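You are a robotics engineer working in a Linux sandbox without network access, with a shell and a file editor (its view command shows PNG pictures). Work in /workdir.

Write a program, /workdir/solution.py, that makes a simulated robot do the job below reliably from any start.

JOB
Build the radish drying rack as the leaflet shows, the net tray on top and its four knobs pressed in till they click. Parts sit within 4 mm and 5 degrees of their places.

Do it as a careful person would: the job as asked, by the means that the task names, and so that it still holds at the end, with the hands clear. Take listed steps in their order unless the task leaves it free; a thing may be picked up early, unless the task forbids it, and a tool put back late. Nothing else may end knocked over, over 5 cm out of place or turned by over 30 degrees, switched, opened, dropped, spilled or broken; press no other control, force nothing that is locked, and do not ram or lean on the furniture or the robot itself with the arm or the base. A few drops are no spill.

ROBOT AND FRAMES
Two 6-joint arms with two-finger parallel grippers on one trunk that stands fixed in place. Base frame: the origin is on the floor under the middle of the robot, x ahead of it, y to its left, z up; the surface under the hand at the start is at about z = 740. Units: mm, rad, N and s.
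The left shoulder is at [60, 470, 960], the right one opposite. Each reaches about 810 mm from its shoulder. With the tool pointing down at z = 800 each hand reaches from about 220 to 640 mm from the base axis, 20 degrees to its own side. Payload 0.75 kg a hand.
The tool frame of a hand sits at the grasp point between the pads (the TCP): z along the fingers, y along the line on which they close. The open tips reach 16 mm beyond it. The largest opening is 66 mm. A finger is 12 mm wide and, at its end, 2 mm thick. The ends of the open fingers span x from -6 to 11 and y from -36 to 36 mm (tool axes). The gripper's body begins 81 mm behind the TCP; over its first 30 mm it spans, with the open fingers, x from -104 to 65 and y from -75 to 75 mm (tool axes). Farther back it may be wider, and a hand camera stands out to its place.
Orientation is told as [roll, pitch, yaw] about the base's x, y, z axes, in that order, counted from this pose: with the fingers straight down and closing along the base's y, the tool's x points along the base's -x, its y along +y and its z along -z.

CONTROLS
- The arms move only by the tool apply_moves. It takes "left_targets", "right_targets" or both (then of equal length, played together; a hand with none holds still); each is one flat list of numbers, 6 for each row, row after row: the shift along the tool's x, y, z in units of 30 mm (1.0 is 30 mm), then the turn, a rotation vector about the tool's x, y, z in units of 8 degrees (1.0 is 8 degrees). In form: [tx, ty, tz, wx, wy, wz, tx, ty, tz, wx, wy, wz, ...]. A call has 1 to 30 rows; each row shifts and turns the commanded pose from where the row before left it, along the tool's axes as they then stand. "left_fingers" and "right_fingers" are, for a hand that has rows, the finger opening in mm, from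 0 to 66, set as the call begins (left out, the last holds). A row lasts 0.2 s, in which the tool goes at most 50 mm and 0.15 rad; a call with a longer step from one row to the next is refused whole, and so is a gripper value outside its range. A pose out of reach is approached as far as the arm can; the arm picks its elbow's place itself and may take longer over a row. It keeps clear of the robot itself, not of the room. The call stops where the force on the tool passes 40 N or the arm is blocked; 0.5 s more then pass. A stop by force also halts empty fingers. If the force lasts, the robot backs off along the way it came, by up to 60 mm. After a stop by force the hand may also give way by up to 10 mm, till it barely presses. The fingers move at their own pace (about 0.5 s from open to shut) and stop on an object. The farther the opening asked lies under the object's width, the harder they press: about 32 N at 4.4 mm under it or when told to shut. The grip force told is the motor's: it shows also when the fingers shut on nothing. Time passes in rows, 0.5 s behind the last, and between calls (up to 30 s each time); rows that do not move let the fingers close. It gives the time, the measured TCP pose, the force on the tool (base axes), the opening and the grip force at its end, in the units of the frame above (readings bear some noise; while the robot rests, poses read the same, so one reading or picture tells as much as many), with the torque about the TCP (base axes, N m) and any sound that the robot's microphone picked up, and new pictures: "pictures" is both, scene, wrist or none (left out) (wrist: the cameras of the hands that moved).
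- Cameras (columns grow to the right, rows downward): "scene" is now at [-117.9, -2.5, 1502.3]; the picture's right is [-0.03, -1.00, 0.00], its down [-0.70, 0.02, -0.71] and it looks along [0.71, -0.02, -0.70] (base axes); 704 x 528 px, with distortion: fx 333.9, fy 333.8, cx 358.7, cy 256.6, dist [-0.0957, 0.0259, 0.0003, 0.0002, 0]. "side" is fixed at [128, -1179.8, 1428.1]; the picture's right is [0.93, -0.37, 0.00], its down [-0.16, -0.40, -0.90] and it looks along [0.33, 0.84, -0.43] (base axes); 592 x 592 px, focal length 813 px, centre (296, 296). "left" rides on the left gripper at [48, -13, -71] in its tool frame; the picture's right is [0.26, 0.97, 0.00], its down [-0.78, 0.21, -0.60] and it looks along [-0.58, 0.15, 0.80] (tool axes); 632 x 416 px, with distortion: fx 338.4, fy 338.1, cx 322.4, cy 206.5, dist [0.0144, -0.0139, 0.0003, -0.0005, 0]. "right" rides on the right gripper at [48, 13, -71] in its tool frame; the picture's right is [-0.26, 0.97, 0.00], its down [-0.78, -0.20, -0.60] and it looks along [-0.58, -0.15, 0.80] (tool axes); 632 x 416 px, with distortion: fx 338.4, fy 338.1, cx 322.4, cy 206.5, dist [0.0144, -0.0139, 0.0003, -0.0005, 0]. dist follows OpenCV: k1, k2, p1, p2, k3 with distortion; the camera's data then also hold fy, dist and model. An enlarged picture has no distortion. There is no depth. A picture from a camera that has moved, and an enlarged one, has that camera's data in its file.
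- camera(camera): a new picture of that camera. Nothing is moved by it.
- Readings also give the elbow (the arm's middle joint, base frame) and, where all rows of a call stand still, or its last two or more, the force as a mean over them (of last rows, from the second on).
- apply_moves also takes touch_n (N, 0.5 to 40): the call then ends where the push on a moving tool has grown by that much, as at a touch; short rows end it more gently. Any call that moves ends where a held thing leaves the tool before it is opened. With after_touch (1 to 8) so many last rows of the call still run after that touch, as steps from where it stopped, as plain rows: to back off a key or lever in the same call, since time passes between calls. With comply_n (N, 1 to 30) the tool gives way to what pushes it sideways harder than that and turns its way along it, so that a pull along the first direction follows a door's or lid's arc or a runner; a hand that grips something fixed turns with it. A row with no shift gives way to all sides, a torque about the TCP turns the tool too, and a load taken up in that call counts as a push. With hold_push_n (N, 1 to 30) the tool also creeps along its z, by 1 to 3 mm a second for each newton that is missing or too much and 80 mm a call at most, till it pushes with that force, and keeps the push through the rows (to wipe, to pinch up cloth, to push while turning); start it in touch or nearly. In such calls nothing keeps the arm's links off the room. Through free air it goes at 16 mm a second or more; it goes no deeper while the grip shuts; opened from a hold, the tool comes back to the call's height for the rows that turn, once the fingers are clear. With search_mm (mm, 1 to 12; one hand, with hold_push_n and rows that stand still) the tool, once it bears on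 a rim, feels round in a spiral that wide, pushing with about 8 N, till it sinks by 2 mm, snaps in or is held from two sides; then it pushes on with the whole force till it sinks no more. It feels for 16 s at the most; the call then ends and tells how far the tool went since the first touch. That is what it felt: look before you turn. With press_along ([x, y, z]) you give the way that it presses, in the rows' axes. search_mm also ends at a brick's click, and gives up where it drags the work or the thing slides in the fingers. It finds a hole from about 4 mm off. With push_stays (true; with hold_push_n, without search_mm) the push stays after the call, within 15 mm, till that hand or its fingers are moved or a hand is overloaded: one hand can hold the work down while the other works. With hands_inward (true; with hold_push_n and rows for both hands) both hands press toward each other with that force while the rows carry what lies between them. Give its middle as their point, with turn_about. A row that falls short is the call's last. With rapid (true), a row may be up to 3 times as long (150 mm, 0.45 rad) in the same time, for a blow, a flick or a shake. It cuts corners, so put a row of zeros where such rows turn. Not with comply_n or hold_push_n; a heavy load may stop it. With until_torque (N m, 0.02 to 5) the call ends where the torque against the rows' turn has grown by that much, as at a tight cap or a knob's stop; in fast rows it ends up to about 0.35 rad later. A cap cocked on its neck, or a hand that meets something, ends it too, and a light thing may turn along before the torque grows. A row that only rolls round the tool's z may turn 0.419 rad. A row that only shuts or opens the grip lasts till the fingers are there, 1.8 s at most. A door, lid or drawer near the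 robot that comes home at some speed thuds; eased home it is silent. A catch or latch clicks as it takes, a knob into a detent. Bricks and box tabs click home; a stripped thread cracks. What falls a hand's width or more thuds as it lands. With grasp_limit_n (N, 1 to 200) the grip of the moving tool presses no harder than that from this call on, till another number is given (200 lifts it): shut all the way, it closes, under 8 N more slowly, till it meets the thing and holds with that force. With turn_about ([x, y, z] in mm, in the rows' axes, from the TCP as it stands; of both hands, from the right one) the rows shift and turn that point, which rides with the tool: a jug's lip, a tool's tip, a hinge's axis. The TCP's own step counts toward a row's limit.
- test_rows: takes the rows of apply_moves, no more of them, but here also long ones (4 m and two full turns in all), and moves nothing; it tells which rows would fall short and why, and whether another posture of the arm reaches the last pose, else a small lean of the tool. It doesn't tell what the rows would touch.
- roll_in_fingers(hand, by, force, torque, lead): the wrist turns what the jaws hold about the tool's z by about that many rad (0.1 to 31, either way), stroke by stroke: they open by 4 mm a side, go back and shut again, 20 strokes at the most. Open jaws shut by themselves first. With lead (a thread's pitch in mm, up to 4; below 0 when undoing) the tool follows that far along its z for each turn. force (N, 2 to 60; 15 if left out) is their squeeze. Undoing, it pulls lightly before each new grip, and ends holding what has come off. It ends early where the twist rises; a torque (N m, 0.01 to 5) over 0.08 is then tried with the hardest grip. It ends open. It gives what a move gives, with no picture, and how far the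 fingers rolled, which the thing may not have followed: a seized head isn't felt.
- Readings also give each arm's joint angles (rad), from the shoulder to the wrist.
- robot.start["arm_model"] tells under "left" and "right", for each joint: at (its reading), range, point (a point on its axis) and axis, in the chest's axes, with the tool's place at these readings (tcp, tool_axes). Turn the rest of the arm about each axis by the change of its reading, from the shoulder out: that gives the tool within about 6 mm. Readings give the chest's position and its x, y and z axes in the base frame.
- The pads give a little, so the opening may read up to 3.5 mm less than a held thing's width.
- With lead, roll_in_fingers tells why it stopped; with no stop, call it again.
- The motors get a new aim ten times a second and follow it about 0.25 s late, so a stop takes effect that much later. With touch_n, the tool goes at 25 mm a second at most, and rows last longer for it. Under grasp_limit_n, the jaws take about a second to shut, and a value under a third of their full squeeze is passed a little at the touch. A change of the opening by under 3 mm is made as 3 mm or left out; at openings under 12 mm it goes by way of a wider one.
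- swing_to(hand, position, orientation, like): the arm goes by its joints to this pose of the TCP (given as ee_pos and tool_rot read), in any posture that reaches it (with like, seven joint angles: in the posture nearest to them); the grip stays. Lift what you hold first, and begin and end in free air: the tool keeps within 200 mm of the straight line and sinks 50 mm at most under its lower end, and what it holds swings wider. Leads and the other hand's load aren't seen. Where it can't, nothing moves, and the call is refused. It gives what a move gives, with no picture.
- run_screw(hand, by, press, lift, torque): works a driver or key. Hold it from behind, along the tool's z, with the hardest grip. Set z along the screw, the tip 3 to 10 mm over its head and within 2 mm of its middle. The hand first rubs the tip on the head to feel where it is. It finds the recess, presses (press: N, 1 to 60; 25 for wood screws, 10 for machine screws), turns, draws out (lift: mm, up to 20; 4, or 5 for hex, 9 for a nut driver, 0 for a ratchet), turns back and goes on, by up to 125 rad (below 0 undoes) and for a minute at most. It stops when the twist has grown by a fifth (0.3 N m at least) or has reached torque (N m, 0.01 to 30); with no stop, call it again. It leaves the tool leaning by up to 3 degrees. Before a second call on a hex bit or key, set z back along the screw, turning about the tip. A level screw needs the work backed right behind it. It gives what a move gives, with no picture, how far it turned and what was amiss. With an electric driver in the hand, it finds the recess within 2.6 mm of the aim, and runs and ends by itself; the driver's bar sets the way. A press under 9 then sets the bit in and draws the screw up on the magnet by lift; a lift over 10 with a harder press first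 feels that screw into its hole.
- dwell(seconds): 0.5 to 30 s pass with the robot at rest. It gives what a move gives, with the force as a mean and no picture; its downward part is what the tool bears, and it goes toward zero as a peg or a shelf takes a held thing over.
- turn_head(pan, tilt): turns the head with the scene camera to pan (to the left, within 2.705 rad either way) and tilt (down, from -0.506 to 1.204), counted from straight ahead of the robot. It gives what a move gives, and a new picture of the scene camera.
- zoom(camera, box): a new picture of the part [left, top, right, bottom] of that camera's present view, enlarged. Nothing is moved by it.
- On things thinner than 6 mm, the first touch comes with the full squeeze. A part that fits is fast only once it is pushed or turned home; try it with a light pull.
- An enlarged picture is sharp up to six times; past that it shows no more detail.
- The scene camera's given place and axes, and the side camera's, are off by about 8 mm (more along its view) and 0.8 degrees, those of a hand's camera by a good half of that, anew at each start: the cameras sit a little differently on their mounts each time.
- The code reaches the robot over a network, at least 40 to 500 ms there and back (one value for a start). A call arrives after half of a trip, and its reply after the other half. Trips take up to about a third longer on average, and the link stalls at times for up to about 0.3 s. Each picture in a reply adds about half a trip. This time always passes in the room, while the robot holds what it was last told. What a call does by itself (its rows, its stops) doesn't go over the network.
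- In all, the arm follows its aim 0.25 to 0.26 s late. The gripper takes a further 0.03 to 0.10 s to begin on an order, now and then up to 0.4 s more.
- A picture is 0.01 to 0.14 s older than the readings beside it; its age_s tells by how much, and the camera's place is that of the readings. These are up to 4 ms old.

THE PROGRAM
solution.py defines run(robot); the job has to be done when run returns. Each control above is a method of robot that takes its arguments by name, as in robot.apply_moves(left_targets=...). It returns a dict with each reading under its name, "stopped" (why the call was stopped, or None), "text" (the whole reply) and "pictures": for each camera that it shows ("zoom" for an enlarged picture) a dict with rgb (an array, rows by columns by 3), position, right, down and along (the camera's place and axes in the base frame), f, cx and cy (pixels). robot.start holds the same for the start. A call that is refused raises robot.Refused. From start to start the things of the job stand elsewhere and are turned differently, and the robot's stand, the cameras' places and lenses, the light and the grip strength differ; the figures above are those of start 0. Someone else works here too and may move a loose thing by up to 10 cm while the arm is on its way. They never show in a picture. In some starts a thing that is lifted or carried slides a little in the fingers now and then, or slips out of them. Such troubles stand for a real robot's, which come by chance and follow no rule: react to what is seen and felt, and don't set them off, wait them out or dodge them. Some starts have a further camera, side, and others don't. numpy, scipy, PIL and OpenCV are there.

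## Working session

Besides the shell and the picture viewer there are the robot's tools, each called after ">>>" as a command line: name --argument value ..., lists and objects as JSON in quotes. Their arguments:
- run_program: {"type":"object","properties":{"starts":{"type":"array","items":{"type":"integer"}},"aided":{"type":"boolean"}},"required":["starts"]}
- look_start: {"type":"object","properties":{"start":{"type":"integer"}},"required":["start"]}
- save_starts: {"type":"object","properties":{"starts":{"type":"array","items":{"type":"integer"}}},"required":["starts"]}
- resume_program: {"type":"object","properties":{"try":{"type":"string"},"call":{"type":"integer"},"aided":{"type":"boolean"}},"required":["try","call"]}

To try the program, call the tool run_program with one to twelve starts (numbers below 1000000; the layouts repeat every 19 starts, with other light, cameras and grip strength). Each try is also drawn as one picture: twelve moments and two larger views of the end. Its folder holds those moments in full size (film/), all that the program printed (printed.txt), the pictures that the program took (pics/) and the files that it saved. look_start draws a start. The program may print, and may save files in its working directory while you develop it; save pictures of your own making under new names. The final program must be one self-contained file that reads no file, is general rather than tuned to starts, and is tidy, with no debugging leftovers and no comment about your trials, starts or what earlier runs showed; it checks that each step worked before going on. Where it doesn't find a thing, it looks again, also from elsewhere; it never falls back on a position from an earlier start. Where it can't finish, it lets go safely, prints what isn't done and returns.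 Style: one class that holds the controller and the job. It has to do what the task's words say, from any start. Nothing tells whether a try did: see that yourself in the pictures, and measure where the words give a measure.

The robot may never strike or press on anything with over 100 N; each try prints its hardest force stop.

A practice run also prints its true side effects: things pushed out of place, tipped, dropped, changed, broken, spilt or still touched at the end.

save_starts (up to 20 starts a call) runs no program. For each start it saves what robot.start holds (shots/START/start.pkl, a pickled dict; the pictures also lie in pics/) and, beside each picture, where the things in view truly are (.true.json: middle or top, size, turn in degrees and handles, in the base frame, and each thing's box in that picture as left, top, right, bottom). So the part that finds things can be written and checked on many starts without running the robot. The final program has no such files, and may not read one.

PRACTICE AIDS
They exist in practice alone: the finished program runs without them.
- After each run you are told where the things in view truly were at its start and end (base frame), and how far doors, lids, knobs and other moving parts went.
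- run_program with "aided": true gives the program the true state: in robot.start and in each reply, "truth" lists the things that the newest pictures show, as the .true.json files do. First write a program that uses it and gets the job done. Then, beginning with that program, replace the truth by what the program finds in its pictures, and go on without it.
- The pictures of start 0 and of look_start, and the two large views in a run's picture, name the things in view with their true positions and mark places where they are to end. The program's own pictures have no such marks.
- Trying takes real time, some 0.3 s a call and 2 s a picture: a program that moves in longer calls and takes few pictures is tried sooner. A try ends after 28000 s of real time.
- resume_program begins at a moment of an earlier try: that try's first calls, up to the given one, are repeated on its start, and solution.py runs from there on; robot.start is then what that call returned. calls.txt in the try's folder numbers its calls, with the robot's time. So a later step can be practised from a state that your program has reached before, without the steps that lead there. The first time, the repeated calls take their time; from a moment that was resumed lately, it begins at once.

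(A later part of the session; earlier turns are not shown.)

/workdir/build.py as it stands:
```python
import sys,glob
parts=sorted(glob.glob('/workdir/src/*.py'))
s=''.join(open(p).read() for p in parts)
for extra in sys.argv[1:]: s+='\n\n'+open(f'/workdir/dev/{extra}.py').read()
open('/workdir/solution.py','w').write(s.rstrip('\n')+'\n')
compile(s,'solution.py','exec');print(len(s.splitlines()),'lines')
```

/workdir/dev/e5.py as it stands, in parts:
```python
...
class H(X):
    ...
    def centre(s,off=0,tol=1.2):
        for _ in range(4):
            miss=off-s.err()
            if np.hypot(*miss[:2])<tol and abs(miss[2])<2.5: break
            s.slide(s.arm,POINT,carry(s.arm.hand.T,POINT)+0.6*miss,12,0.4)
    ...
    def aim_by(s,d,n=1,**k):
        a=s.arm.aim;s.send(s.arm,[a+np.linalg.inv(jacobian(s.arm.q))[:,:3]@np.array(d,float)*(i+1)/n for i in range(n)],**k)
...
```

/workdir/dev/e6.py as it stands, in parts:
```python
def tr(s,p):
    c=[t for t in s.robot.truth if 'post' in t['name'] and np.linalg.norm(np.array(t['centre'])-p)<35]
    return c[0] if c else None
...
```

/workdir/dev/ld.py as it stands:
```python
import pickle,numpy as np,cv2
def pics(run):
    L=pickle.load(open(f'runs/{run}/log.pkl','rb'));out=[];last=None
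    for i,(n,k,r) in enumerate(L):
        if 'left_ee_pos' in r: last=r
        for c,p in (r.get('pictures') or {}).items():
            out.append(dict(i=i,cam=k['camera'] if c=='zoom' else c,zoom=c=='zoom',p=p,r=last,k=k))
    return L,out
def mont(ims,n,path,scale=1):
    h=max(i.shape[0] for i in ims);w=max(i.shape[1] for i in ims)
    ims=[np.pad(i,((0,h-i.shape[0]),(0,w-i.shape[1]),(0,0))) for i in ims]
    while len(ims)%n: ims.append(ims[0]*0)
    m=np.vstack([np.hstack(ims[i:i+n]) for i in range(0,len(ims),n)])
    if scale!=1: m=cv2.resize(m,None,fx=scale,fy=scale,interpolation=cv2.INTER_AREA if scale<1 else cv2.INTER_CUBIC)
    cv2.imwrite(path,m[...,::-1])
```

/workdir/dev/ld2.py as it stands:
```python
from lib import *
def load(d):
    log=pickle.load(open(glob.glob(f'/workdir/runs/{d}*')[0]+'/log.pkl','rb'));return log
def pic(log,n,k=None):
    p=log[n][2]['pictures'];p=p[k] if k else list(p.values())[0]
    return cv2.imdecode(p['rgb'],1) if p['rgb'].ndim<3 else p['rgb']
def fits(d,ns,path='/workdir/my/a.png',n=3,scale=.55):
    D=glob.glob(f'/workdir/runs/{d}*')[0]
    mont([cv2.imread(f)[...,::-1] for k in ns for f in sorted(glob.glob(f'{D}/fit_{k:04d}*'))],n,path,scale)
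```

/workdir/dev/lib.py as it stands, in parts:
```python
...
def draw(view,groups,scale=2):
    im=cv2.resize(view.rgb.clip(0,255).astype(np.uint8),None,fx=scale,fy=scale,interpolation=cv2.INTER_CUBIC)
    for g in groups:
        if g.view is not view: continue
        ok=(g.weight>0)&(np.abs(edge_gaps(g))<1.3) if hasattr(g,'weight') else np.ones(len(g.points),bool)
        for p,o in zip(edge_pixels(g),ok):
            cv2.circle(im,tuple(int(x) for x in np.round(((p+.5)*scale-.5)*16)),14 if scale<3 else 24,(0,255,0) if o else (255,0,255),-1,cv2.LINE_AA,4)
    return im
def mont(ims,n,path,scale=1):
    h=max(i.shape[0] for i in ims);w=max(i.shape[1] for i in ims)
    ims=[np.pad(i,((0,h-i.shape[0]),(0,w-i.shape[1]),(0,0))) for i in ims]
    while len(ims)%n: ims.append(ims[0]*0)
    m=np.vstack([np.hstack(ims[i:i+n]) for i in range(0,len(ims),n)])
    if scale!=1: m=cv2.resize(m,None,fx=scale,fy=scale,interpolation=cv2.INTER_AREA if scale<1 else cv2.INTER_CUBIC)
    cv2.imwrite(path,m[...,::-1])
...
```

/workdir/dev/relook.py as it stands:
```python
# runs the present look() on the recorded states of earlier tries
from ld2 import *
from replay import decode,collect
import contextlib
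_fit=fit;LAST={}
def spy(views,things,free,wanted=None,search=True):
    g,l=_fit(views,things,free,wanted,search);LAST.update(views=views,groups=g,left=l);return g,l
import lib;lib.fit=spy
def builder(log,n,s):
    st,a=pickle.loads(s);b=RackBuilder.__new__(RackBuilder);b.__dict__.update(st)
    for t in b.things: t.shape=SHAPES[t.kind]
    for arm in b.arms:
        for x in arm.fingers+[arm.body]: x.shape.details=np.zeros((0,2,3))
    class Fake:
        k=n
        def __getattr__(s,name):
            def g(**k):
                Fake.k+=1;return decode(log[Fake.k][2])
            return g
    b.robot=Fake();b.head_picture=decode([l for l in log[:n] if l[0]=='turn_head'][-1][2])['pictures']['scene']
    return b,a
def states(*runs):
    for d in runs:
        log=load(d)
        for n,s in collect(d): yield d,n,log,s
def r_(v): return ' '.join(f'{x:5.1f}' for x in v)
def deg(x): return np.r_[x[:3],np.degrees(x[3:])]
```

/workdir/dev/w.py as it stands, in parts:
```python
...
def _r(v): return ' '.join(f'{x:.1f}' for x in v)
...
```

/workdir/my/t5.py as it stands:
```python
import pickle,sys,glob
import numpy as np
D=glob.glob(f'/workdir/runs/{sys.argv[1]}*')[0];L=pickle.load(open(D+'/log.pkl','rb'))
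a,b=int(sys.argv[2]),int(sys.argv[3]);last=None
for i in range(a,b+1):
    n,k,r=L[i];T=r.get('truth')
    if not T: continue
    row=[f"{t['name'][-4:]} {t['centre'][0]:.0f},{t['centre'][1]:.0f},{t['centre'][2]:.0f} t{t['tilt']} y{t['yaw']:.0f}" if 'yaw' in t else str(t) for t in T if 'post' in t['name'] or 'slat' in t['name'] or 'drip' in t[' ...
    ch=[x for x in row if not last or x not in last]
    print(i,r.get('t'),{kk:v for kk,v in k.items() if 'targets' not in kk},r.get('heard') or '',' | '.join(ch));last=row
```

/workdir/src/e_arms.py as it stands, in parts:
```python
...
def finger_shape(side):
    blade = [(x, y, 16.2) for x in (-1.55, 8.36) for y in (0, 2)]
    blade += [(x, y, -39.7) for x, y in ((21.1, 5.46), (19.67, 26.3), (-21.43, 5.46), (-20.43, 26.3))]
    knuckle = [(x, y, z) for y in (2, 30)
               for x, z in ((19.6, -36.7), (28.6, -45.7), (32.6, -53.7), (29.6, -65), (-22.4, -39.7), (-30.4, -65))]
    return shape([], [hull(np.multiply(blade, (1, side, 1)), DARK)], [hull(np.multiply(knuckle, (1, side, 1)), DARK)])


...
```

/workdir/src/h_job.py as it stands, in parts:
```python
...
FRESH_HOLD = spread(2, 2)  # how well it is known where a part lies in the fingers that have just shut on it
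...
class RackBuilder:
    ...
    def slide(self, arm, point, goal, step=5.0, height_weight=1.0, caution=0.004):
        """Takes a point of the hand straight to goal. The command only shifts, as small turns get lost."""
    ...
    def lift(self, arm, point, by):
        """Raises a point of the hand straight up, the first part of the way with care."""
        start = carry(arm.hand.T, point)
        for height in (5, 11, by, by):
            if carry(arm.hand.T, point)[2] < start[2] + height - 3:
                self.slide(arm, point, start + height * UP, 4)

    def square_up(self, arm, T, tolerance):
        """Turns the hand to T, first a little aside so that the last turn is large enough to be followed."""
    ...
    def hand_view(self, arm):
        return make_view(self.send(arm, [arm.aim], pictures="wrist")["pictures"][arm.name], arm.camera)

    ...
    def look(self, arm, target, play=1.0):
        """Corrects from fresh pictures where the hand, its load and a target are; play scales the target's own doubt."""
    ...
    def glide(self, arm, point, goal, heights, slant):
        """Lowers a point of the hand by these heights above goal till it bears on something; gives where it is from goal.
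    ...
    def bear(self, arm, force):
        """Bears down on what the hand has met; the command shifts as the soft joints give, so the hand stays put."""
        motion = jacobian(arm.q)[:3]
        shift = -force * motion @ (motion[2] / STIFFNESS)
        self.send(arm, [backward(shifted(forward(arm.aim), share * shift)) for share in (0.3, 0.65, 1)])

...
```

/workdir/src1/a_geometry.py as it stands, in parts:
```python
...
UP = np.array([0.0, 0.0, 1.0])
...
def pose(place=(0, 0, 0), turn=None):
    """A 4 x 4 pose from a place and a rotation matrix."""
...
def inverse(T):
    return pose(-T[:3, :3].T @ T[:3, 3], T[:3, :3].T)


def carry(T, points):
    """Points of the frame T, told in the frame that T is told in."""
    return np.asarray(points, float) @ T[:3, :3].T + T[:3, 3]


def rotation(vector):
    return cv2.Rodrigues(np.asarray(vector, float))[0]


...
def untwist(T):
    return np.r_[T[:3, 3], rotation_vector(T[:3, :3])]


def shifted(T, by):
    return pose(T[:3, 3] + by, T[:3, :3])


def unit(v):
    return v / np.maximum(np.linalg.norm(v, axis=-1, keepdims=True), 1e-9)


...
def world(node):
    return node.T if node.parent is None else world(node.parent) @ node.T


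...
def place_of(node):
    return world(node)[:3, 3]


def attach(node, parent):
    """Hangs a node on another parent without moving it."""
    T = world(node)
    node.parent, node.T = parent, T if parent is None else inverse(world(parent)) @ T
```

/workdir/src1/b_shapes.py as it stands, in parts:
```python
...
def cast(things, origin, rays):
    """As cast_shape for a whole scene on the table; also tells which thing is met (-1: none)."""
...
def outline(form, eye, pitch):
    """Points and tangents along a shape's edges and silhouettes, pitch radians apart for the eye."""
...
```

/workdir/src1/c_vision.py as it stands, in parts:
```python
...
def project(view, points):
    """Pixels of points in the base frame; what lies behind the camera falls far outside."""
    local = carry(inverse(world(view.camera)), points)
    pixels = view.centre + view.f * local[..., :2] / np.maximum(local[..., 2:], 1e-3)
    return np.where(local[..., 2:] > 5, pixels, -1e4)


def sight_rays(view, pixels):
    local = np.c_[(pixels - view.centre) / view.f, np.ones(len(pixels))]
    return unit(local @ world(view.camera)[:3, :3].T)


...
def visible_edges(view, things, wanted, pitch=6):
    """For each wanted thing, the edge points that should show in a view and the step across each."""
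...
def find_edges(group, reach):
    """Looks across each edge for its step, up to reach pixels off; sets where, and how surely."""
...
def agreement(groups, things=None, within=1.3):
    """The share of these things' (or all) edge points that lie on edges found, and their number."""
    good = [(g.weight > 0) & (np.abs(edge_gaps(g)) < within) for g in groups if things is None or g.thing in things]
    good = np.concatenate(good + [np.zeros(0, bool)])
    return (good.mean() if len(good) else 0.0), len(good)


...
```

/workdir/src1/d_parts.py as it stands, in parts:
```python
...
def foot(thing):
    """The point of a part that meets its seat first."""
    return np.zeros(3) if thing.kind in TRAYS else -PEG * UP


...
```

```bash
cd /workdir && cat dev/lib.py; cat > my/l7.py <<'E'
# zoomed crops round the held post at recorded looks, with the recorded hold (edges drawn): RUN:call...
import sys;sys.path.insert(0,'/workdir/dev')
from relook import *
ims=[]
for spec in sys.argv[1:]:
  run,*ns=spec.split(':')
  for d,n,log,s in states(run):
    if str(n+1) not in ns: continue
    b,a=builder(log,n,s);arm,target=a[:2];arm.held.doubt=FRESH_HOLD
    try: b.look(*a)
    except RuntimeError as e: print(e)
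    v=LAST['views'][0]
    g=visible_edges(v,b.things+arm.fingers,[arm.held]+arm.fingers)
    for x in g: find_edges(x,2)
    print(n+1,[(x.thing.kind,round(agreement([x])[0],2),len(x.points)) for x in g],r_(deg(untwist(arm.held.T))))
    v.rgb=255*(v.rgb/255)**.7;im=draw(v,g,3)
    T=world(arm.held);P,_=outline(arm.held.shape,carry(inverse(T),place_of(v.camera)),3/v.f);px=project(v,carry(T,P))
    for p in px: cv2.circle(im,tuple(int(x) for x in np.round(((p+.5)*3-.5)*16)),8,(255,255,0),-1,cv2.LINE_AA,4)
    c=int(np.median(px[:,0])*3);ims.append(im[:1000,max(0,c-220):max(0,c-220)+440])
mont(ims,4,'/workdir/my/a.png',1)
E
python my/l7.py 044_start83:455:460:471:405
```

```text
import glob,time,pickle,json,sys
import os
for _p in sorted(glob.glob(os.environ.get('SRC','/workdir/src')+'/*.py')): exec(compile(open(_p).read(),_p,'exec'))
np.set_printoptions(precision=2,suppress=True,linewidth=170)
def draw(view,groups,scale=2):
    im=cv2.resize(view.rgb.clip(0,255).astype(np.uint8),None,fx=scale,fy=scale,interpolation=cv2.INTER_CUBIC)
    for g in groups:
        if g.view is not view: continue
        ok=(g.weight>0)&(np.abs(edge_gaps(g))<1.3) if hasattr(g,'weight') else np.ones(len(g.points),bool)
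        for p,o in zip(edge_pixels(g),ok):
            cv2.circle(im,tuple(int(x) for x in np.round(((p+.5)*scale-.5)*16)),14 if scale<3 else 24,(0,255,0) if o else (255,0,255),-1,cv2.LINE_AA,4)
    return im
def mont(ims,n,path,scale=1):
    h=max(i.shape[0] for i in ims);w=max(i.shape[1] for i in ims)
    ims=[np.pad(i,((0,h-i.shape[0]),(0,w-i.shape[1]),(0,0))) for i in ims]
    while len(ims)%n: ims.append(ims[0]*0)
    m=np.vstack([np.hstack(ims[i:i+n]) for i in range(0,len(ims),n)])
    if scale!=1: m=cv2.resize(m,None,fx=scale,fy=scale,interpolation=cv2.INTER_AREA if scale<1 else cv2.INTER_CUBIC)
    cv2.imwrite(path,m[...,::-1])
def truth_things(T):
    out=[];seen=set()
    for t in T:
        c=np.array(t['centre']);a=np.radians(t['yaw']);n=t['name']
        if (n,tuple(c)) in seen: continue
        seen.add((n,tuple(c)))
        if 'tray' in n: out.append(part(n,pose(c-[0,0,16],about_z(a))))
        elif 'knob' in n:
            R=about_z(a+np.pi)@about_y(np.pi/2);out.append(part('knob',pose(c-4.5*R[:,2],R)))
    P=np.array(sorted({tuple(t['centre']) for t in T if 'post' in t['name']}));dy=[o for o in out if o.kind=='drip tray'][0].T[1,3]
    for side in (P[P[:,1]>dy],P[P[:,1]<dy]):
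        if len(side)<4: continue
        d=unit(side[-1]-side[0]);c=side.mean(0)-48*d
        b=part('board',pose([c[0],c[1],740],about_z(bearing(d))));out.append(b)
        for k in range(2,6): out.append(part('post',pose(HOLES[k]),b))
    return out
def shot(s):
    r=pickle.load(open(f'/workdir/shots/{s}/start.pkl','rb'));T=[]
    for f in sorted(glob.glob(f'/workdir/shots/{s}/pics/*.true.json')):
        t=json.load(open(f));T+=t if isinstance(t,list) else t['things']
    return r,truth_things(T)
Not done: upper posts, net tray, knobs (the drip tray is not to be seen).
405 [('post', np.float64(0.34), 86), ('finger', np.float64(0.98), 40), ('finger', np.float64(0.98), 55)]  14.9   0.0  42.0 -82.4 -142.1  12.9
455 [('post', np.float64(0.96), 68), ('finger', np.float64(0.95), 39), ('finger', np.float64(0.76), 89)]  14.4   0.0  41.9  42.7 -157.1  -6.5
460 [('post', np.float64(0.5), 38), ('finger', np.float64(0.95), 37), ('finger', np.float64(0.61), 87)]  14.5   0.2  41.8  42.7 -157.2  -6.3
471 [('post', np.float64(0.2), 51), ('finger', np.float64(0.92), 39), ('finger', np.float64(0.75), 88)]  14.4   0.2  41.7  42.7 -157.2  -6.2
```

View /workdir/my/a.png

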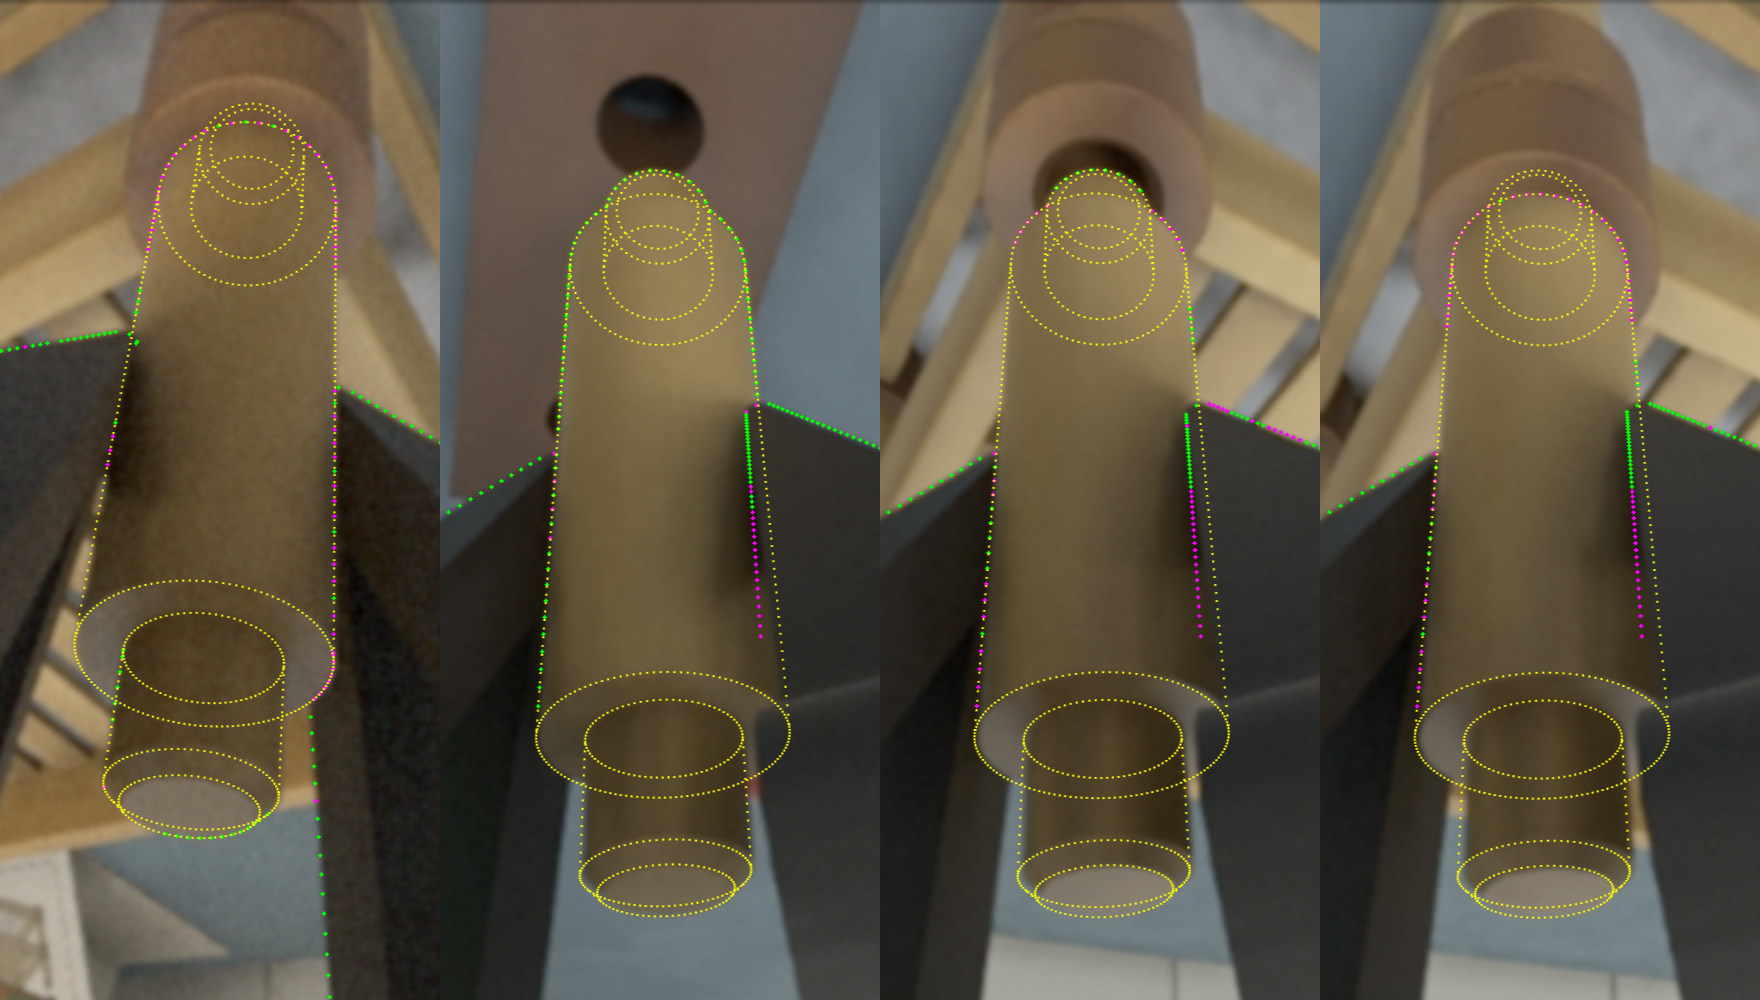

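```bash
cd /workdir && cat dev/e5.py | head -60; cat dev/cfg5.py; python my/t5.py 044_start80 160 168 2>&1 | head
```

```text
def tr(s,p):
    c=[t for t in s.robot.truth if 'post' in t['name'] and np.linalg.norm(np.array(t['centre'])-p)<35]
    return c[0] if c else None
def sig(s):
    return [(t['name'][:4],*t['centre'],t['tilt']) for t in s.robot.truth if 'tray' in t['name'] or 'post' in t['name']]
POINT=np.array([1.5,0,2.0])
class H(X):
    def nominal(s): return carry(world(s.post),s.height*UP)
    def err(s): return carry(s.arm.hand.T,POINT)-s.nominal()
    def centre(s,off=0,tol=1.2):
        for _ in range(4):
            miss=off-s.err()
            if np.hypot(*miss[:2])<tol and abs(miss[2])<2.5: break
            s.slide(s.arm,POINT,carry(s.arm.hand.T,POINT)+0.6*miss,12,0.4)
    def f(s,w,n=2,**k): s.send(s.arm,[s.arm.aim]*n,opening=w,**k)
    def wait(s,n=3): s.send(s.arm,[s.arm.aim]*n)
    def aim_by(s,d,n=1,**k):
        a=s.arm.aim;s.send(s.arm,[a+np.linalg.inv(jacobian(s.arm.q))[:,:3]@np.array(d,float)*(i+1)/n for i in range(n)],**k)
    def mark(s):
        a=tr(s,carry(world(s.post),29*UP));s.info=f"n {len(s.robot.log)} e {_r(s.err())} F {_r(s.arm.force)} t {a and a['tilt']} z {a and a['centre'][2]}"
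    def relook(s): s.f(38);s.look(s.arm,s.post.parent)
exec(open('/workdir/dev/cfg5.py').read())
rng=np.random.default_rng(SEED)
def run(robot):
    st=pickle.load(open(f'/workdir/runs/{RUN}/state_{CALL}.pkl','rb'))
    rb=Log(robot);s=H(rb);s.__dict__.update(st);s.robot=rb;s.read(robot.start);s.height=42
    s.arm=arm=min(s.arms,key=lambda a:a.width)
    s.post=post=min(of_kind(s.things,'post'),key=lambda t:np.linalg.norm(carry(world(t),42*UP)-place_of(arm.hand)))
    RackBuilder.settle(s,arm,TCP,place_of(arm.hand)+BACK,0.5,8);print(rb.log[-1][2][arm.name+'_ee_pos'],arm.force);s.f(30)
    try:
        s.relook()
        for name,count,f in CONDS:
            pops=0
            for k in range(count):
                before=sig(s);n0=len(rb.log);s.info='';y0=tr(s,carry(world(post),29*UP))['yaw']
                f(s,k)
                b=tr(s,carry(world(post),29*UP));after=sig(s)
                heard=[(i,x[2]['heard']) for i,x in enumerate(rb.log) if i>=n0 and x[2].get('heard')]
                big=[(x,y) for x,y in zip(before,after) if np.abs(np.subtract(x[1:],y[1:])).max()>2]
                say('TRIAL',name,k,s.info,'dyaw',b and b['yaw']-y0,heard or '','BIG' if big else '')
                if heard or big or not b or b['tilt']>3:
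                    pops+=1;print('POP',name,k,s.info,heard,len(big))
                    if not b or b['tilt']>3: raise RuntimeError('gone')
                    s.relook()
                elif k%25==24: s.relook()
            print(name,count,'pops',pops,s.info)
    except Exception as e: say(traceback.format_exc());print('end',e)
    for _,_,r in rb.log: r.pop('pictures',None)
    rb.save()
SEED,RUN,CALL=1,'044_start83',471
BACK=np.array([-1.2,-1.2,0.9])
B=RackBuilder
def cyc(h,lean=0,gate=0.45):
    def f(s,k):
        arm,post=s.arm,s.post;seat,goal=post.parent,post.T
        s.centre(0,0.8);s.f(0);attach(post,arm.hand);arm.held=post
        ft=carry(post.T,foot(post));B.lift(s,arm,ft,17)
        a=rng.random()*6.283;g=goal@pose(-6*UP)@pose(turn=rotation(np.radians(lean)*np.array([np.cos(a),np.sin(a),0])))@pose(6*UP)
        target=lambda z:shifted(world(seat)@g,z*UP)
        sink=lambda z,*l:B.settle(s,arm,carry(post.T,foot(post)),carry(target(z),foot(post)),*l)
        for attempt in range(5):
            B.square_up(s,arm,target(20)@inverse(post.T),0.5)
            sink(15);s.look(arm,seat);sink(15)
            if all(sink(z,0.8,3)<2.5 and arm.force[2]<RESISTANCE for z in (9,6,3)): break
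            say('no entry');B.lift(s,arm,ft,15)
        for n in range(10):
            P=np.array([(0,0,-6),(0,0,42.)]);miss=carry(world(post),P)-carry(target(h),P)
            if np.hypot(*miss.mean(0)[:2])<gate and (abs(miss[0,2])<0.6 or arm.force[2]>3.5): break
            s.slide(arm,carry(post.T,18*UP),carry(target(h),18*UP),12,0.7)
        est=angle_between(world(post)[:3,2],UP);miss=carry(world(post),P)-carry(world(seat)@goal,P)
        arm.held=None;post.parent,post.T=seat,goal
        s.mark();s.info=f'steps {n} foot {_r(miss[0])} top {_r(miss[1,:2])} est {est:.1f} '+s.info[s.info.index('F'):]+f' n {len(s.robot.log)}'
        s.f(38,4)
    return f
CONDS=[('h1',70,cyc(1.3)),('h2',40,cyc(2.3)),('h1lean1',40,cyc(1.3,1))]
```

```bash
cd /workdir && cat > dev/cfg5.py <<'E'
SEED,RUN,CALL=1,'044_start80',166
BACK=np.array([0,0,0.7])
B=RackBuilder
def gap(seq):
    def f(s,k):
        s.centre(0,0.6);s.f(0,grasp_limit_n=1);out=[(s.arm.width,)]
        for w in seq:
            s.f(w,1);out.append((w,s.arm.width,s.robot.log[-1][2][s.arm.name+'_gripper_force']))
        s.info=str(out);s.f(30)
    return f
CONDS=[('a',2,gap([18,18.5,19,19.5,20,20.5,21,22])),('b',2,gap([19,19.4,19.8,20.2,20.6,21])),('c',2,gap([19,20,21,22,23])),('d',2,gap([18.5,20.1,21.7,23.3])),('e',2,gap([16,19,20,21])),('f',2,gap([19.5,20.5,21.5]))]
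E
python build.py dbg w e5
```

```text
2162 lines
```

>>> resume_program --try "044_start80" --call 166 --aided true

```text
start 80: the program ran to its end; ended at 544 s after 135 calls; force stops 0; side effects: none; picture: runs/061_start80/film.png
truly, at the start (base frame, mm): drip tray middle [512.0, -11.0, 756.0], turned 163.0 degrees; slatted tray middle [552.0, 510.0, 756.0], turned 90.0 degrees; net tray middle [522.0, -398.0, 756.0], turned 90.0 degrees; bamboo post middle [498.0, 272.0, 785.0], turned -92.0 degrees; bamboo post middle [528.0, -178.0, 785.0], turned -95.0 degrees; bamboo post middle [546.0, 270.0, 785.0], turned -92.0 degrees; bamboo post middle [576.0, -182.0, 785.0], turned -95.0 degrees; bamboo post middle [594.0, 268.0, 785.0], turned -92.0 degrees; bamboo post middle [624.0, -186.0, 785.0], turned -95.0 degrees; bamboo post middle [642.0, 267.0, 785.0], turned -92.0 degrees; bamboo post middle [672.0, -190.0, 785.0], turned -95.0 degrees; corner knob middle [414.0, 180.0, 752.0], turned -51.0 degrees; corner knob middle [383.0, -283.0, 752.0], turned 149.0 degrees; corner knob middle [658.0, 146.0, 752.0], turned -154.0 degrees; corner knob middle [334.0, -58.0, 752.0], turned -57.0 degrees; peg board middle [552.0, -180.0, 748.0], turned -95.0 degrees
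truly, at the end (base frame, mm): drip tray middle [463.0, 14.0, 756.0], turned 93.0 degrees; slatted tray middle [552.0, 510.0, 756.0], turned 90.0 degrees; net tray middle [522.0, -398.0, 756.0], turned 90.0 degrees; bamboo post middle [526.0, 127.0, 801.0], turned -118.0 degrees; bamboo post middle [528.0, -178.0, 785.0], turned -95.0 degrees; bamboo post middle [390.0, 120.0, 801.0], turned -117.0 degrees; bamboo post middle [576.0, -182.0, 785.0], turned -95.0 degrees; bamboo post middle [594.0, 269.0, 785.0], turned -92.0 degrees; bamboo post middle [624.0, -186.0, 785.0], turned -95.0 degrees; bamboo post middle [642.0, 267.0, 785.0], turned -92.0 degrees; bamboo post middle [672.0, -190.0, 785.0], turned -95.0 degrees; corner knob middle [414.0, 180.0, 752.0], turned -51.0 degrees; corner knob middle [383.0, -283.0, 752.0], turned 149.0 degrees; corner knob middle [400.0, 363.0, 752.0], turned 90.0 degrees; corner knob middle [334.0, -58.0, 752.0], turned -57.0 degrees; peg board middle [522.0, 271.0, 748.0], turned -92.0 degrees
[393.4, 127.8, 814.1] [-0.9  0.9  7.5]
a 2 pops 0 [(18.1,), (18, 18.1, 2.8), (18.5, 18.1, 3.2), (19, 18.1, 3.2), (19.5, 18.1, 3.1), (20, 18.1, 3.5), (20.5, 21.2, 0.0), (21, 21.2, 0.0), (22, 21.2, 0.0)]
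b 2 pops 0 [(18.3,), (19, 18.3, 2.7), (19.4, 18.3, 2.9), (19.8, 18.3, 2.3), (20.2, 18.3, 0.9), (20.6, 21.4, 0.1), (21, 21.4, 0.1)]
c 2 pops 0 [(18.1,), (19, 18.3, 0.9), (20, 18.3, 0.5), (21, 21.2, 0.0), (22, 21.2, 0.0), (23, 21.2, 0.1)]
d 2 pops 0 [(18.3,), (18.5, 18.3, 2.7), (20.1, 18.1, 3.3), (21.7, 21.4, 0.0), (23.3, 24.4, 0.0)]
e 2 pops 0 [(18.3,), (16, 18.3, 3.5), (19, 18.3, 2.6), (20, 18.1, 3.1), (21, 21.2, 0.0)]
f 2 pops 0 [(18.1,), (19.5, 18.1, 3.1), (20.5, 21.0, 0.0), (21.5, 21.0, 0.1)]
```

```bash
cd /workdir && grep TRIAL runs/061*/dbg.txt
```

```text
TRIAL a 0 [(18.3,), (18, 18.5, 0.9), (18.5, 18.5, 1.6), (19, 18.5, 1.0), (19.5, 18.5, 1.7), (20, 18.5, 1.4), (20.5, 21.2, 0.3), (21, 21.2, 0.0), (22, 21.2, 0.1)] dyaw 0.0  
TRIAL a 1 [(18.1,), (18, 18.1, 2.8), (18.5, 18.1, 3.2), (19, 18.1, 3.2), (19.5, 18.1, 3.1), (20, 18.1, 3.5), (20.5, 21.2, 0.0), (21, 21.2, 0.0), (22, 21.2, 0.0)] dyaw 0.0  
TRIAL b 0 [(18.1,), (19, 18.1, 3.6), (19.4, 18.1, 2.9), (19.8, 18.1, 3.0), (20.2, 18.3, 0.9), (20.6, 21.2, 0.2), (21, 21.2, 0.1)] dyaw 0.0  
TRIAL b 1 [(18.3,), (19, 18.3, 2.7), (19.4, 18.3, 2.9), (19.8, 18.3, 2.3), (20.2, 18.3, 0.9), (20.6, 21.4, 0.1), (21, 21.4, 0.1)] dyaw 0.0  
TRIAL c 0 [(18.1,), (19, 18.3, 1.0), (20, 18.5, 0.6), (21, 21.4, 0.1), (22, 21.4, 0.0), (23, 21.4, 0.0)] dyaw 1.0  
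TRIAL c 1 [(18.1,), (19, 18.3, 0.9), (20, 18.3, 0.5), (21, 21.2, 0.0), (22, 21.2, 0.0), (23, 21.2, 0.1)] dyaw -1.0  
TRIAL d 0 [(18.1,), (18.5, 18.1, 2.9), (20.1, 18.5, 1.5), (21.7, 21.4, 0.2), (23.3, 21.4, 0.0)] dyaw 0.0  
TRIAL d 1 [(18.3,), (18.5, 18.3, 2.7), (20.1, 18.1, 3.3), (21.7, 21.4, 0.0), (23.3, 24.4, 0.0)] dyaw 0.0  
TRIAL e 0 [(18.3,), (16, 18.3, 3.4), (19, 18.3, 3.6), (20, 18.3, 1.0), (21, 21.2, 0.1)] dyaw 0.0  
TRIAL e 1 [(18.3,), (16, 18.3, 3.5), (19, 18.3, 2.6), (20, 18.1, 3.1), (21, 21.2, 0.0)] dyaw 0.0  
TRIAL f 0 [(18.1,), (19.5, 18.3, 0.5), (20.5, 21.2, 0.0), (21.5, 21.2, 0.0)] dyaw 0.0  
TRIAL f 1 [(18.1,), (19.5, 18.1, 3.1), (20.5, 21.0, 0.0), (21.5, 21.0, 0.1)] dyaw 0.0  
```

```bash
cd /workdir && cat > dev/cfg5.py <<'E'
SEED,RUN,CALL=1,'044_start80',166
BACK=np.array([0,0,0.7])
B=RackBuilder
def axes(s):
    y=unit(s.arm.hand.T[:3,1]*(1,1,0));return np.cross(UP,y)*np.sign(np.cross(UP,y)@s.arm.hand.T[:3,0]),y
def cyc(lean,axis,let):
    def f(s,k):
        arm,post=s.arm,s.post;seat,goal=post.parent,post.T
        s.centre(0,0.7);s.f(0,grasp_limit_n=2);s.f(0,grasp_limit_n=200);attach(post,arm.hand);arm.held=post;post.doubt=FRESH_HOLD;s.full=arm.width
        ft=carry(post.T,foot(post));B.lift(s,arm,ft,20)
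        x,y=axes(s);d=(x if axis=='x' else y)*(1 if k%2 else -1);W=world(seat)@goal;c=carry(W,-6*UP)
        g=pose(c,rotation(np.radians(lean)*np.cross(UP,d)))@shifted(W,-c)
        ends=lambda z:(carry(post.T,foot(post)),carry(shifted(g,z*UP),foot(post)))
        for attempt in range(6):
            B.square_up(s,arm,shifted(g,24*UP)@inverse(post.T),0.4)
            s.slide(arm,*ends(20),4);B.glide(s,arm,*ends(0),(18,16.5),0.6);s.look(arm,seat)
            m=B.glide(s,arm,*ends(0),(15.5,14.3,13),0.6)
            if np.hypot(*m[:2])<1.0 and B.glide(s,arm,*ends(0),(10.5,8,5.3,2.6,0.7),0)[2]<2.5: break
            B.lift(s,arm,ft,24-(carry(arm.hand.T,ft)-ends(0)[1])[2])
        else: raise RuntimeError('no entry')
        B.bear(s,arm,0.8)
        a=tr(s,carry(W,29*UP));est=np.degrees(world(post)[:3,2]@np.array([x,y]).T)
        arm.held=None;post.parent,post.T=seat,goal
        s.info=f"n {len(s.robot.log)} tries {attempt+1} est {_r(est)} t {a['tilt']} z {a['centre'][2]}"
        let(s,k)
        s.f(38,4)
    return f
def T(s):
    a=tr(s,carry(world(s.post),29*UP));s.info+=f" >{a and a['tilt']}"
def plain(s,k): pass
def cage(gap,away=0):
    def f(s,k):
        s.f(s.full+1.1+gap,3);s.info+=f' w {s.arm.width-s.full:.1f}';T(s)
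        if away:
            s.aim_by(axes(s)[0]*away,20);T(s);s.f(38,3);T(s);s.aim_by(-axes(s)[0]*away,3)
    return f
CONDS=[('yaway',12,cyc(2,'y',cage(0.6,20))),('xaway',12,cyc(2,'x',cage(0.6,20))),('yplain',12,cyc(2,'y',plain))]
E
python build.py dbg w e5
```

```text
2162 lines
```

>>> resume_program --try "044_start80" --call 166 --aided true

```text
start 80: the program ran to its end; ended at 582 s after 176 calls; force stops 0; side effects: rack post2 is still touched; picture: runs/062_start80/film.png
truly, at the start (base frame, mm): drip tray middle [512.0, -11.0, 756.0], turned 163.0 degrees; slatted tray middle [552.0, 510.0, 756.0], turned 90.0 degrees; net tray middle [522.0, -398.0, 756.0], turned 90.0 degrees; bamboo post middle [498.0, 272.0, 785.0], turned -92.0 degrees; bamboo post middle [528.0, -178.0, 785.0], turned -95.0 degrees; bamboo post middle [546.0, 270.0, 785.0], turned -92.0 degrees; bamboo post middle [576.0, -182.0, 785.0], turned -95.0 degrees; bamboo post middle [594.0, 268.0, 785.0], turned -92.0 degrees; bamboo post middle [624.0, -186.0, 785.0], turned -95.0 degrees; bamboo post middle [642.0, 267.0, 785.0], turned -92.0 degrees; bamboo post middle [672.0, -190.0, 785.0], turned -95.0 degrees; corner knob middle [414.0, 180.0, 752.0], turned -51.0 degrees; corner knob middle [383.0, -283.0, 752.0], turned 149.0 degrees; corner knob middle [658.0, 146.0, 752.0], turned -154.0 degrees; corner knob middle [334.0, -58.0, 752.0], turned -57.0 degrees; peg board middle [552.0, -180.0, 748.0], turned -95.0 degrees
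truly, at the end (base frame, mm): drip tray middle [461.0, 16.0, 756.0], turned 93.0 degrees; slatted tray middle [552.0, 510.0, 756.0], turned 90.0 degrees; net tray middle [522.0, -398.0, 756.0], turned 90.0 degrees; bamboo post middle [518.0, 195.0, 750.0], turned 36.0 degrees; bamboo post middle [528.0, -178.0, 785.0], turned -95.0 degrees; bamboo post middle [392.0, 121.0, 823.0], turned -117.0 degrees; bamboo post middle [576.0, -182.0, 785.0], turned -95.0 degrees; bamboo post middle [594.0, 269.0, 785.0], turned -92.0 degrees; bamboo post middle [624.0, -186.0, 785.0], turned -95.0 degrees; bamboo post middle [642.0, 267.0, 785.0], turned -92.0 degrees; bamboo post middle [672.0, -190.0, 785.0], turned -95.0 degrees; corner knob middle [414.0, 180.0, 752.0], turned -51.0 degrees; corner knob middle [383.0, -283.0, 752.0], turned 149.0 degrees; corner knob middle [400.0, 363.0, 752.0], turned 90.0 degrees; corner knob middle [334.0, -58.0, 752.0], turned -57.0 degrees; peg board middle [522.0, 271.0, 748.0], turned -92.0 degrees
[393.4, 127.8, 814.1] [-0.9  1.   7.5]
end no entry
```

```bash
cd /workdir && grep -E "TRIAL|HEARD|Error" runs/062*/dbg.txt
```

```text
TRIAL yaway 0 n 91 tries 6 est 0.2 -2.0 t 2 z 801.0 w 1.9 >0 >0 >0 dyaw -3.0  
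RuntimeError: no entry
```

```bash
cd /workdir && sed -n 1,200p runs/062*/dbg.txt | cut -c1-170 | head -50;  python my/t5.py 062 1 176 | grep -v "^[0-9]* [0-9.]* {[^}]*}  $" | cut -c1-200 | grep -E "tray|y36" | head
```

```text
[11 390s]   look l drip tray rel -0.1 -0.0 0.3 moved 0.0 0.0 0.0 a=0.97/190 all=0.83/322 
[26 409s]   look l drip tray rel -0.6 0.8 -0.0 moved -0.9 0.9 -0.0 a=0.90/205 all=0.90/205  hold -0.3 -0.4 0.1 0.2 0.3 -0.1 a=0.68/110
[36 420s]   look l drip tray rel 0.1 -0.2 0.6 moved 0.3 0.2 0.0 a=0.92/199 all=0.92/199  hold -0.0 0.0 0.0 0.0 0.0 -0.1 a=0.69/108
[47 432s]   look l drip tray rel -0.2 -0.4 0.3 moved -0.2 -0.1 -0.0 a=0.93/190 all=0.93/190  hold -0.3 0.1 0.1 0.1 0.4 -0.1 a=0.72/109
[57 443s]   look l drip tray rel -0.4 0.2 -0.1 moved -0.1 -0.1 0.0 a=0.93/201 all=0.93/201  hold -0.0 0.0 0.0 0.0 -0.0 -0.0 a=0.73/110
[73 461s]   look l drip tray rel 0.0 0.4 -0.4 moved 0.2 0.1 0.0 a=0.91/211 all=0.91/211  hold -0.1 -0.1 -0.1 -0.1 0.2 0.2 a=0.62/112
[82 471s]   look l drip tray rel 0.0 -0.4 0.5 moved 0.1 0.0 0.0 a=0.90/199 all=0.90/199  hold -0.1 0.0 -0.0 -0.0 0.1 0.0 a=0.57/110
TRIAL yaway 0 n 91 tries 6 est 0.2 -2.0 t 2 z 801.0 w 1.9 >0 >0 >0 dyaw -3.0  
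[110 508s]   look l drip tray rel 0.9 0.6 0.1 moved 0.7 0.7 -0.0 a=0.93/204 all=0.93/204  hold -0.4 1.6 -1.0 -1.0 -0.1 0.4 a=0.58/105
[124 524s]   look l drip tray rel 0.1 -0.0 0.2 moved -0.1 0.1 -0.0 a=0.93/205 all=0.93/205  hold -0.2 -0.2 -0.4 -0.5 1.4 0.2 a=0.68/110
[133 534s]   look l drip tray rel 0.3 -0.3 0.5 moved 0.1 -0.0 0.0 a=0.92/214 all=0.92/214  hold 0.0 0.0 0.2 -0.0 -0.1 0.0 a=0.66/110
[144 546s]   look l drip tray rel -0.1 -0.1 0.3 moved -0.1 -0.1 -0.0 a=0.93/215 all=0.93/215  hold -0.0 0.0 0.1 0.0 -0.0 -0.0 a=0.56/109
[160 564s]   look l drip tray rel -0.7 -0.5 0.9 moved -0.7 -0.1 -0.0 a=0.94/205 all=0.94/205  hold -0.3 -0.1 -0.0 -0.2 1.6 0.1 a=0.66/111
[169 574s]   look l drip tray rel 0.1 0.0 0.3 moved -0.2 0.2 -0.0 a=0.94/217 all=0.94/217  hold -0.1 0.0 0.1 0.0 0.1 -0.0 a=0.60/109
Traceback (most recent call last):
  File "solution.py", line 2149, in run
    f(s,k)
    ~^^^^^
  File "<string>", line 20, in f
RuntimeError: no entry

1 379.8 {}  tray 463,14,756 t0 y93 | tray 552,510,756 t0 y90 | post 525,127,801 t0 y-118 | post 528,-178,785 t0 y-95 | post 389,121,801 t1 y-117 | post 576,-182,785 t0 y-95 | post 594,269,785 t0 y-92 
18 400.1 {}  tray 462,15,756 t0 y93 | post 524,128,801 t0 y-118 | post 388,121,805 t1 y-117
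101 498.2 {'grasp_limit_n': 200, 'left_fingers': 0}  tray 463,15,756 t0 y92 | post 510,189,751 t92 y41 | post 390,123,802 t2 y-119
102 499.4 {}  post 518,195,750 t90 y36 | post 390,122,806 t1 y-119
103 500.5 {}  tray 463,16,756 t0 y92 | post 390,122,813 t2 y-118
151 553.8 {}  tray 462,16,756 t0 y93 | post 389,121,811 t2 y-118
175 580.9 {}  tray 461,16,756 t0 y93 | post 389,124,812 t4 y-117
```

```bash
cd /workdir && cat > my/l8.py <<'E'
import sys;sys.path.insert(0,'/workdir/dev')
from relook import *
for d,n,log,s in states('044_start83'):
    if n+1!=455: continue
    b,a=builder(log,n,s);arm=a[0];v=b.hand_view(arm);things=b.things+arm.fingers;t=arm.held;T=world(t);eye=place_of(v.camera)
    P=np.array([(4.7*np.cos(a),4.7*np.sin(a),69.8) for a in np.arange(0,6.28,.8)]+[(9.47*np.cos(a),9.47*np.sin(a),58) for a in np.arange(0,6.28,.8)])
    px=project(v,carry(T,P));r,m,nn,o=cast(things,eye,sight_rays(v,px))
    print(np.c_[px,r,np.linalg.norm(carry(T,P)-eye,axis=1),m,o],len(things),arm.camera.T[:3,3])
E
python my/l8.py
```

```text
[[281.48 303.36  19.96  76.8    8.    18.  ]
 [298.16 301.46  19.66  76.18   8.    18.  ]
 [308.08 295.72  19.61  73.42   8.    18.  ]
 [304.93 289.18  19.82  70.06   8.    18.  ]
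 [289.35 285.97  20.22  68.2    8.    18.  ]
 [271.19 288.52  20.58  69.09   8.    18.  ]
 [262.77 295.04  20.62  72.13   8.    18.  ]
 [268.6  301.13  20.31  75.34   8.    18.  ]
 [277.54 263.85  21.18  85.8    8.    18.  ]
 [306.97 260.34  20.62  84.69   8.    18.  ]
 [325.41 247.61  20.72  79.62   8.    18.  ]
 [320.92 231.43  23.35  73.27   8.    18.  ]
 [291.84 222.11  29.13  69.63   8.    18.  ]
 [257.08 227.62  71.38  71.38   1.     9.  ]
 [242.36 243.58  25.95  77.2    8.    18.  ]
 [254.3  258.27  22.05  83.16   8.    18.  ]] 19 [ 46.38  20.99 -69.21]
```

```bash
cd /workdir && sed -i 's/knuckle = \[(x, y, z) for y in (2, 30)/knuckle = [(x, y, z) for y in (5.5, 30)/' src/e_arms.py && python my/l7.py 044_start83:455:471 044_start81:376:384 2>&1 | cut -c1-200
```

```text
455 [('post', np.float64(0.96), 68), ('finger', np.float64(0.95), 39), ('finger', np.float64(0.76), 89)]  14.4   0.0  41.9  42.7 -157.1  -6.5
471 [('post', np.float64(0.2), 51), ('finger', np.float64(0.92), 39), ('finger', np.float64(0.75), 88)]  14.4   0.2  41.7  42.7 -157.2  -6.2
Not done: upper posts, net tray, knobs (a part cannot be brought to its place).
376 [('post', np.float64(0.85), 88), ('finger', np.float64(0.98), 49), ('finger', np.float64(0.98), 54)]  15.6  -0.1  42.2 -42.6 -156.4   6.9
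384 [('post', np.float64(0.75), 101), ('finger', np.float64(1.0), 49), ('finger', np.float64(1.0), 54)]  15.6  -0.2  42.3 -42.6 -156.4   6.7
```

View /workdir/my/a.png

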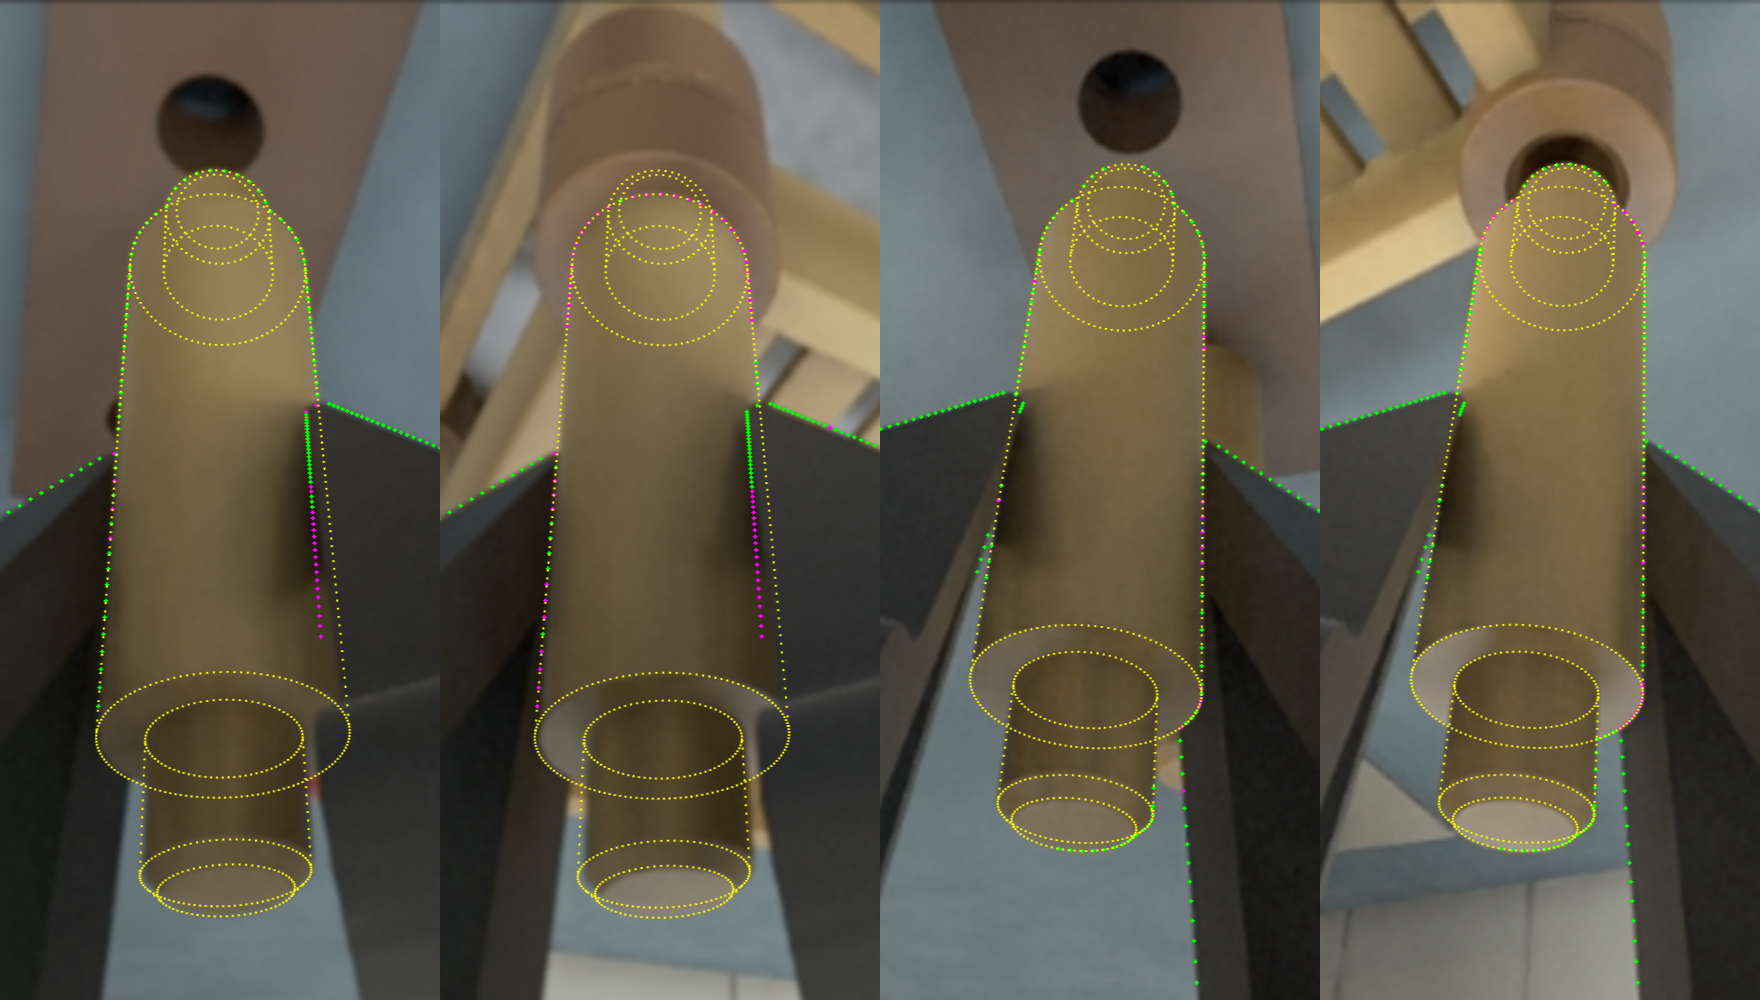

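```bash
cd /workdir && python build.py dbg w
```

```text
2111 lines
```

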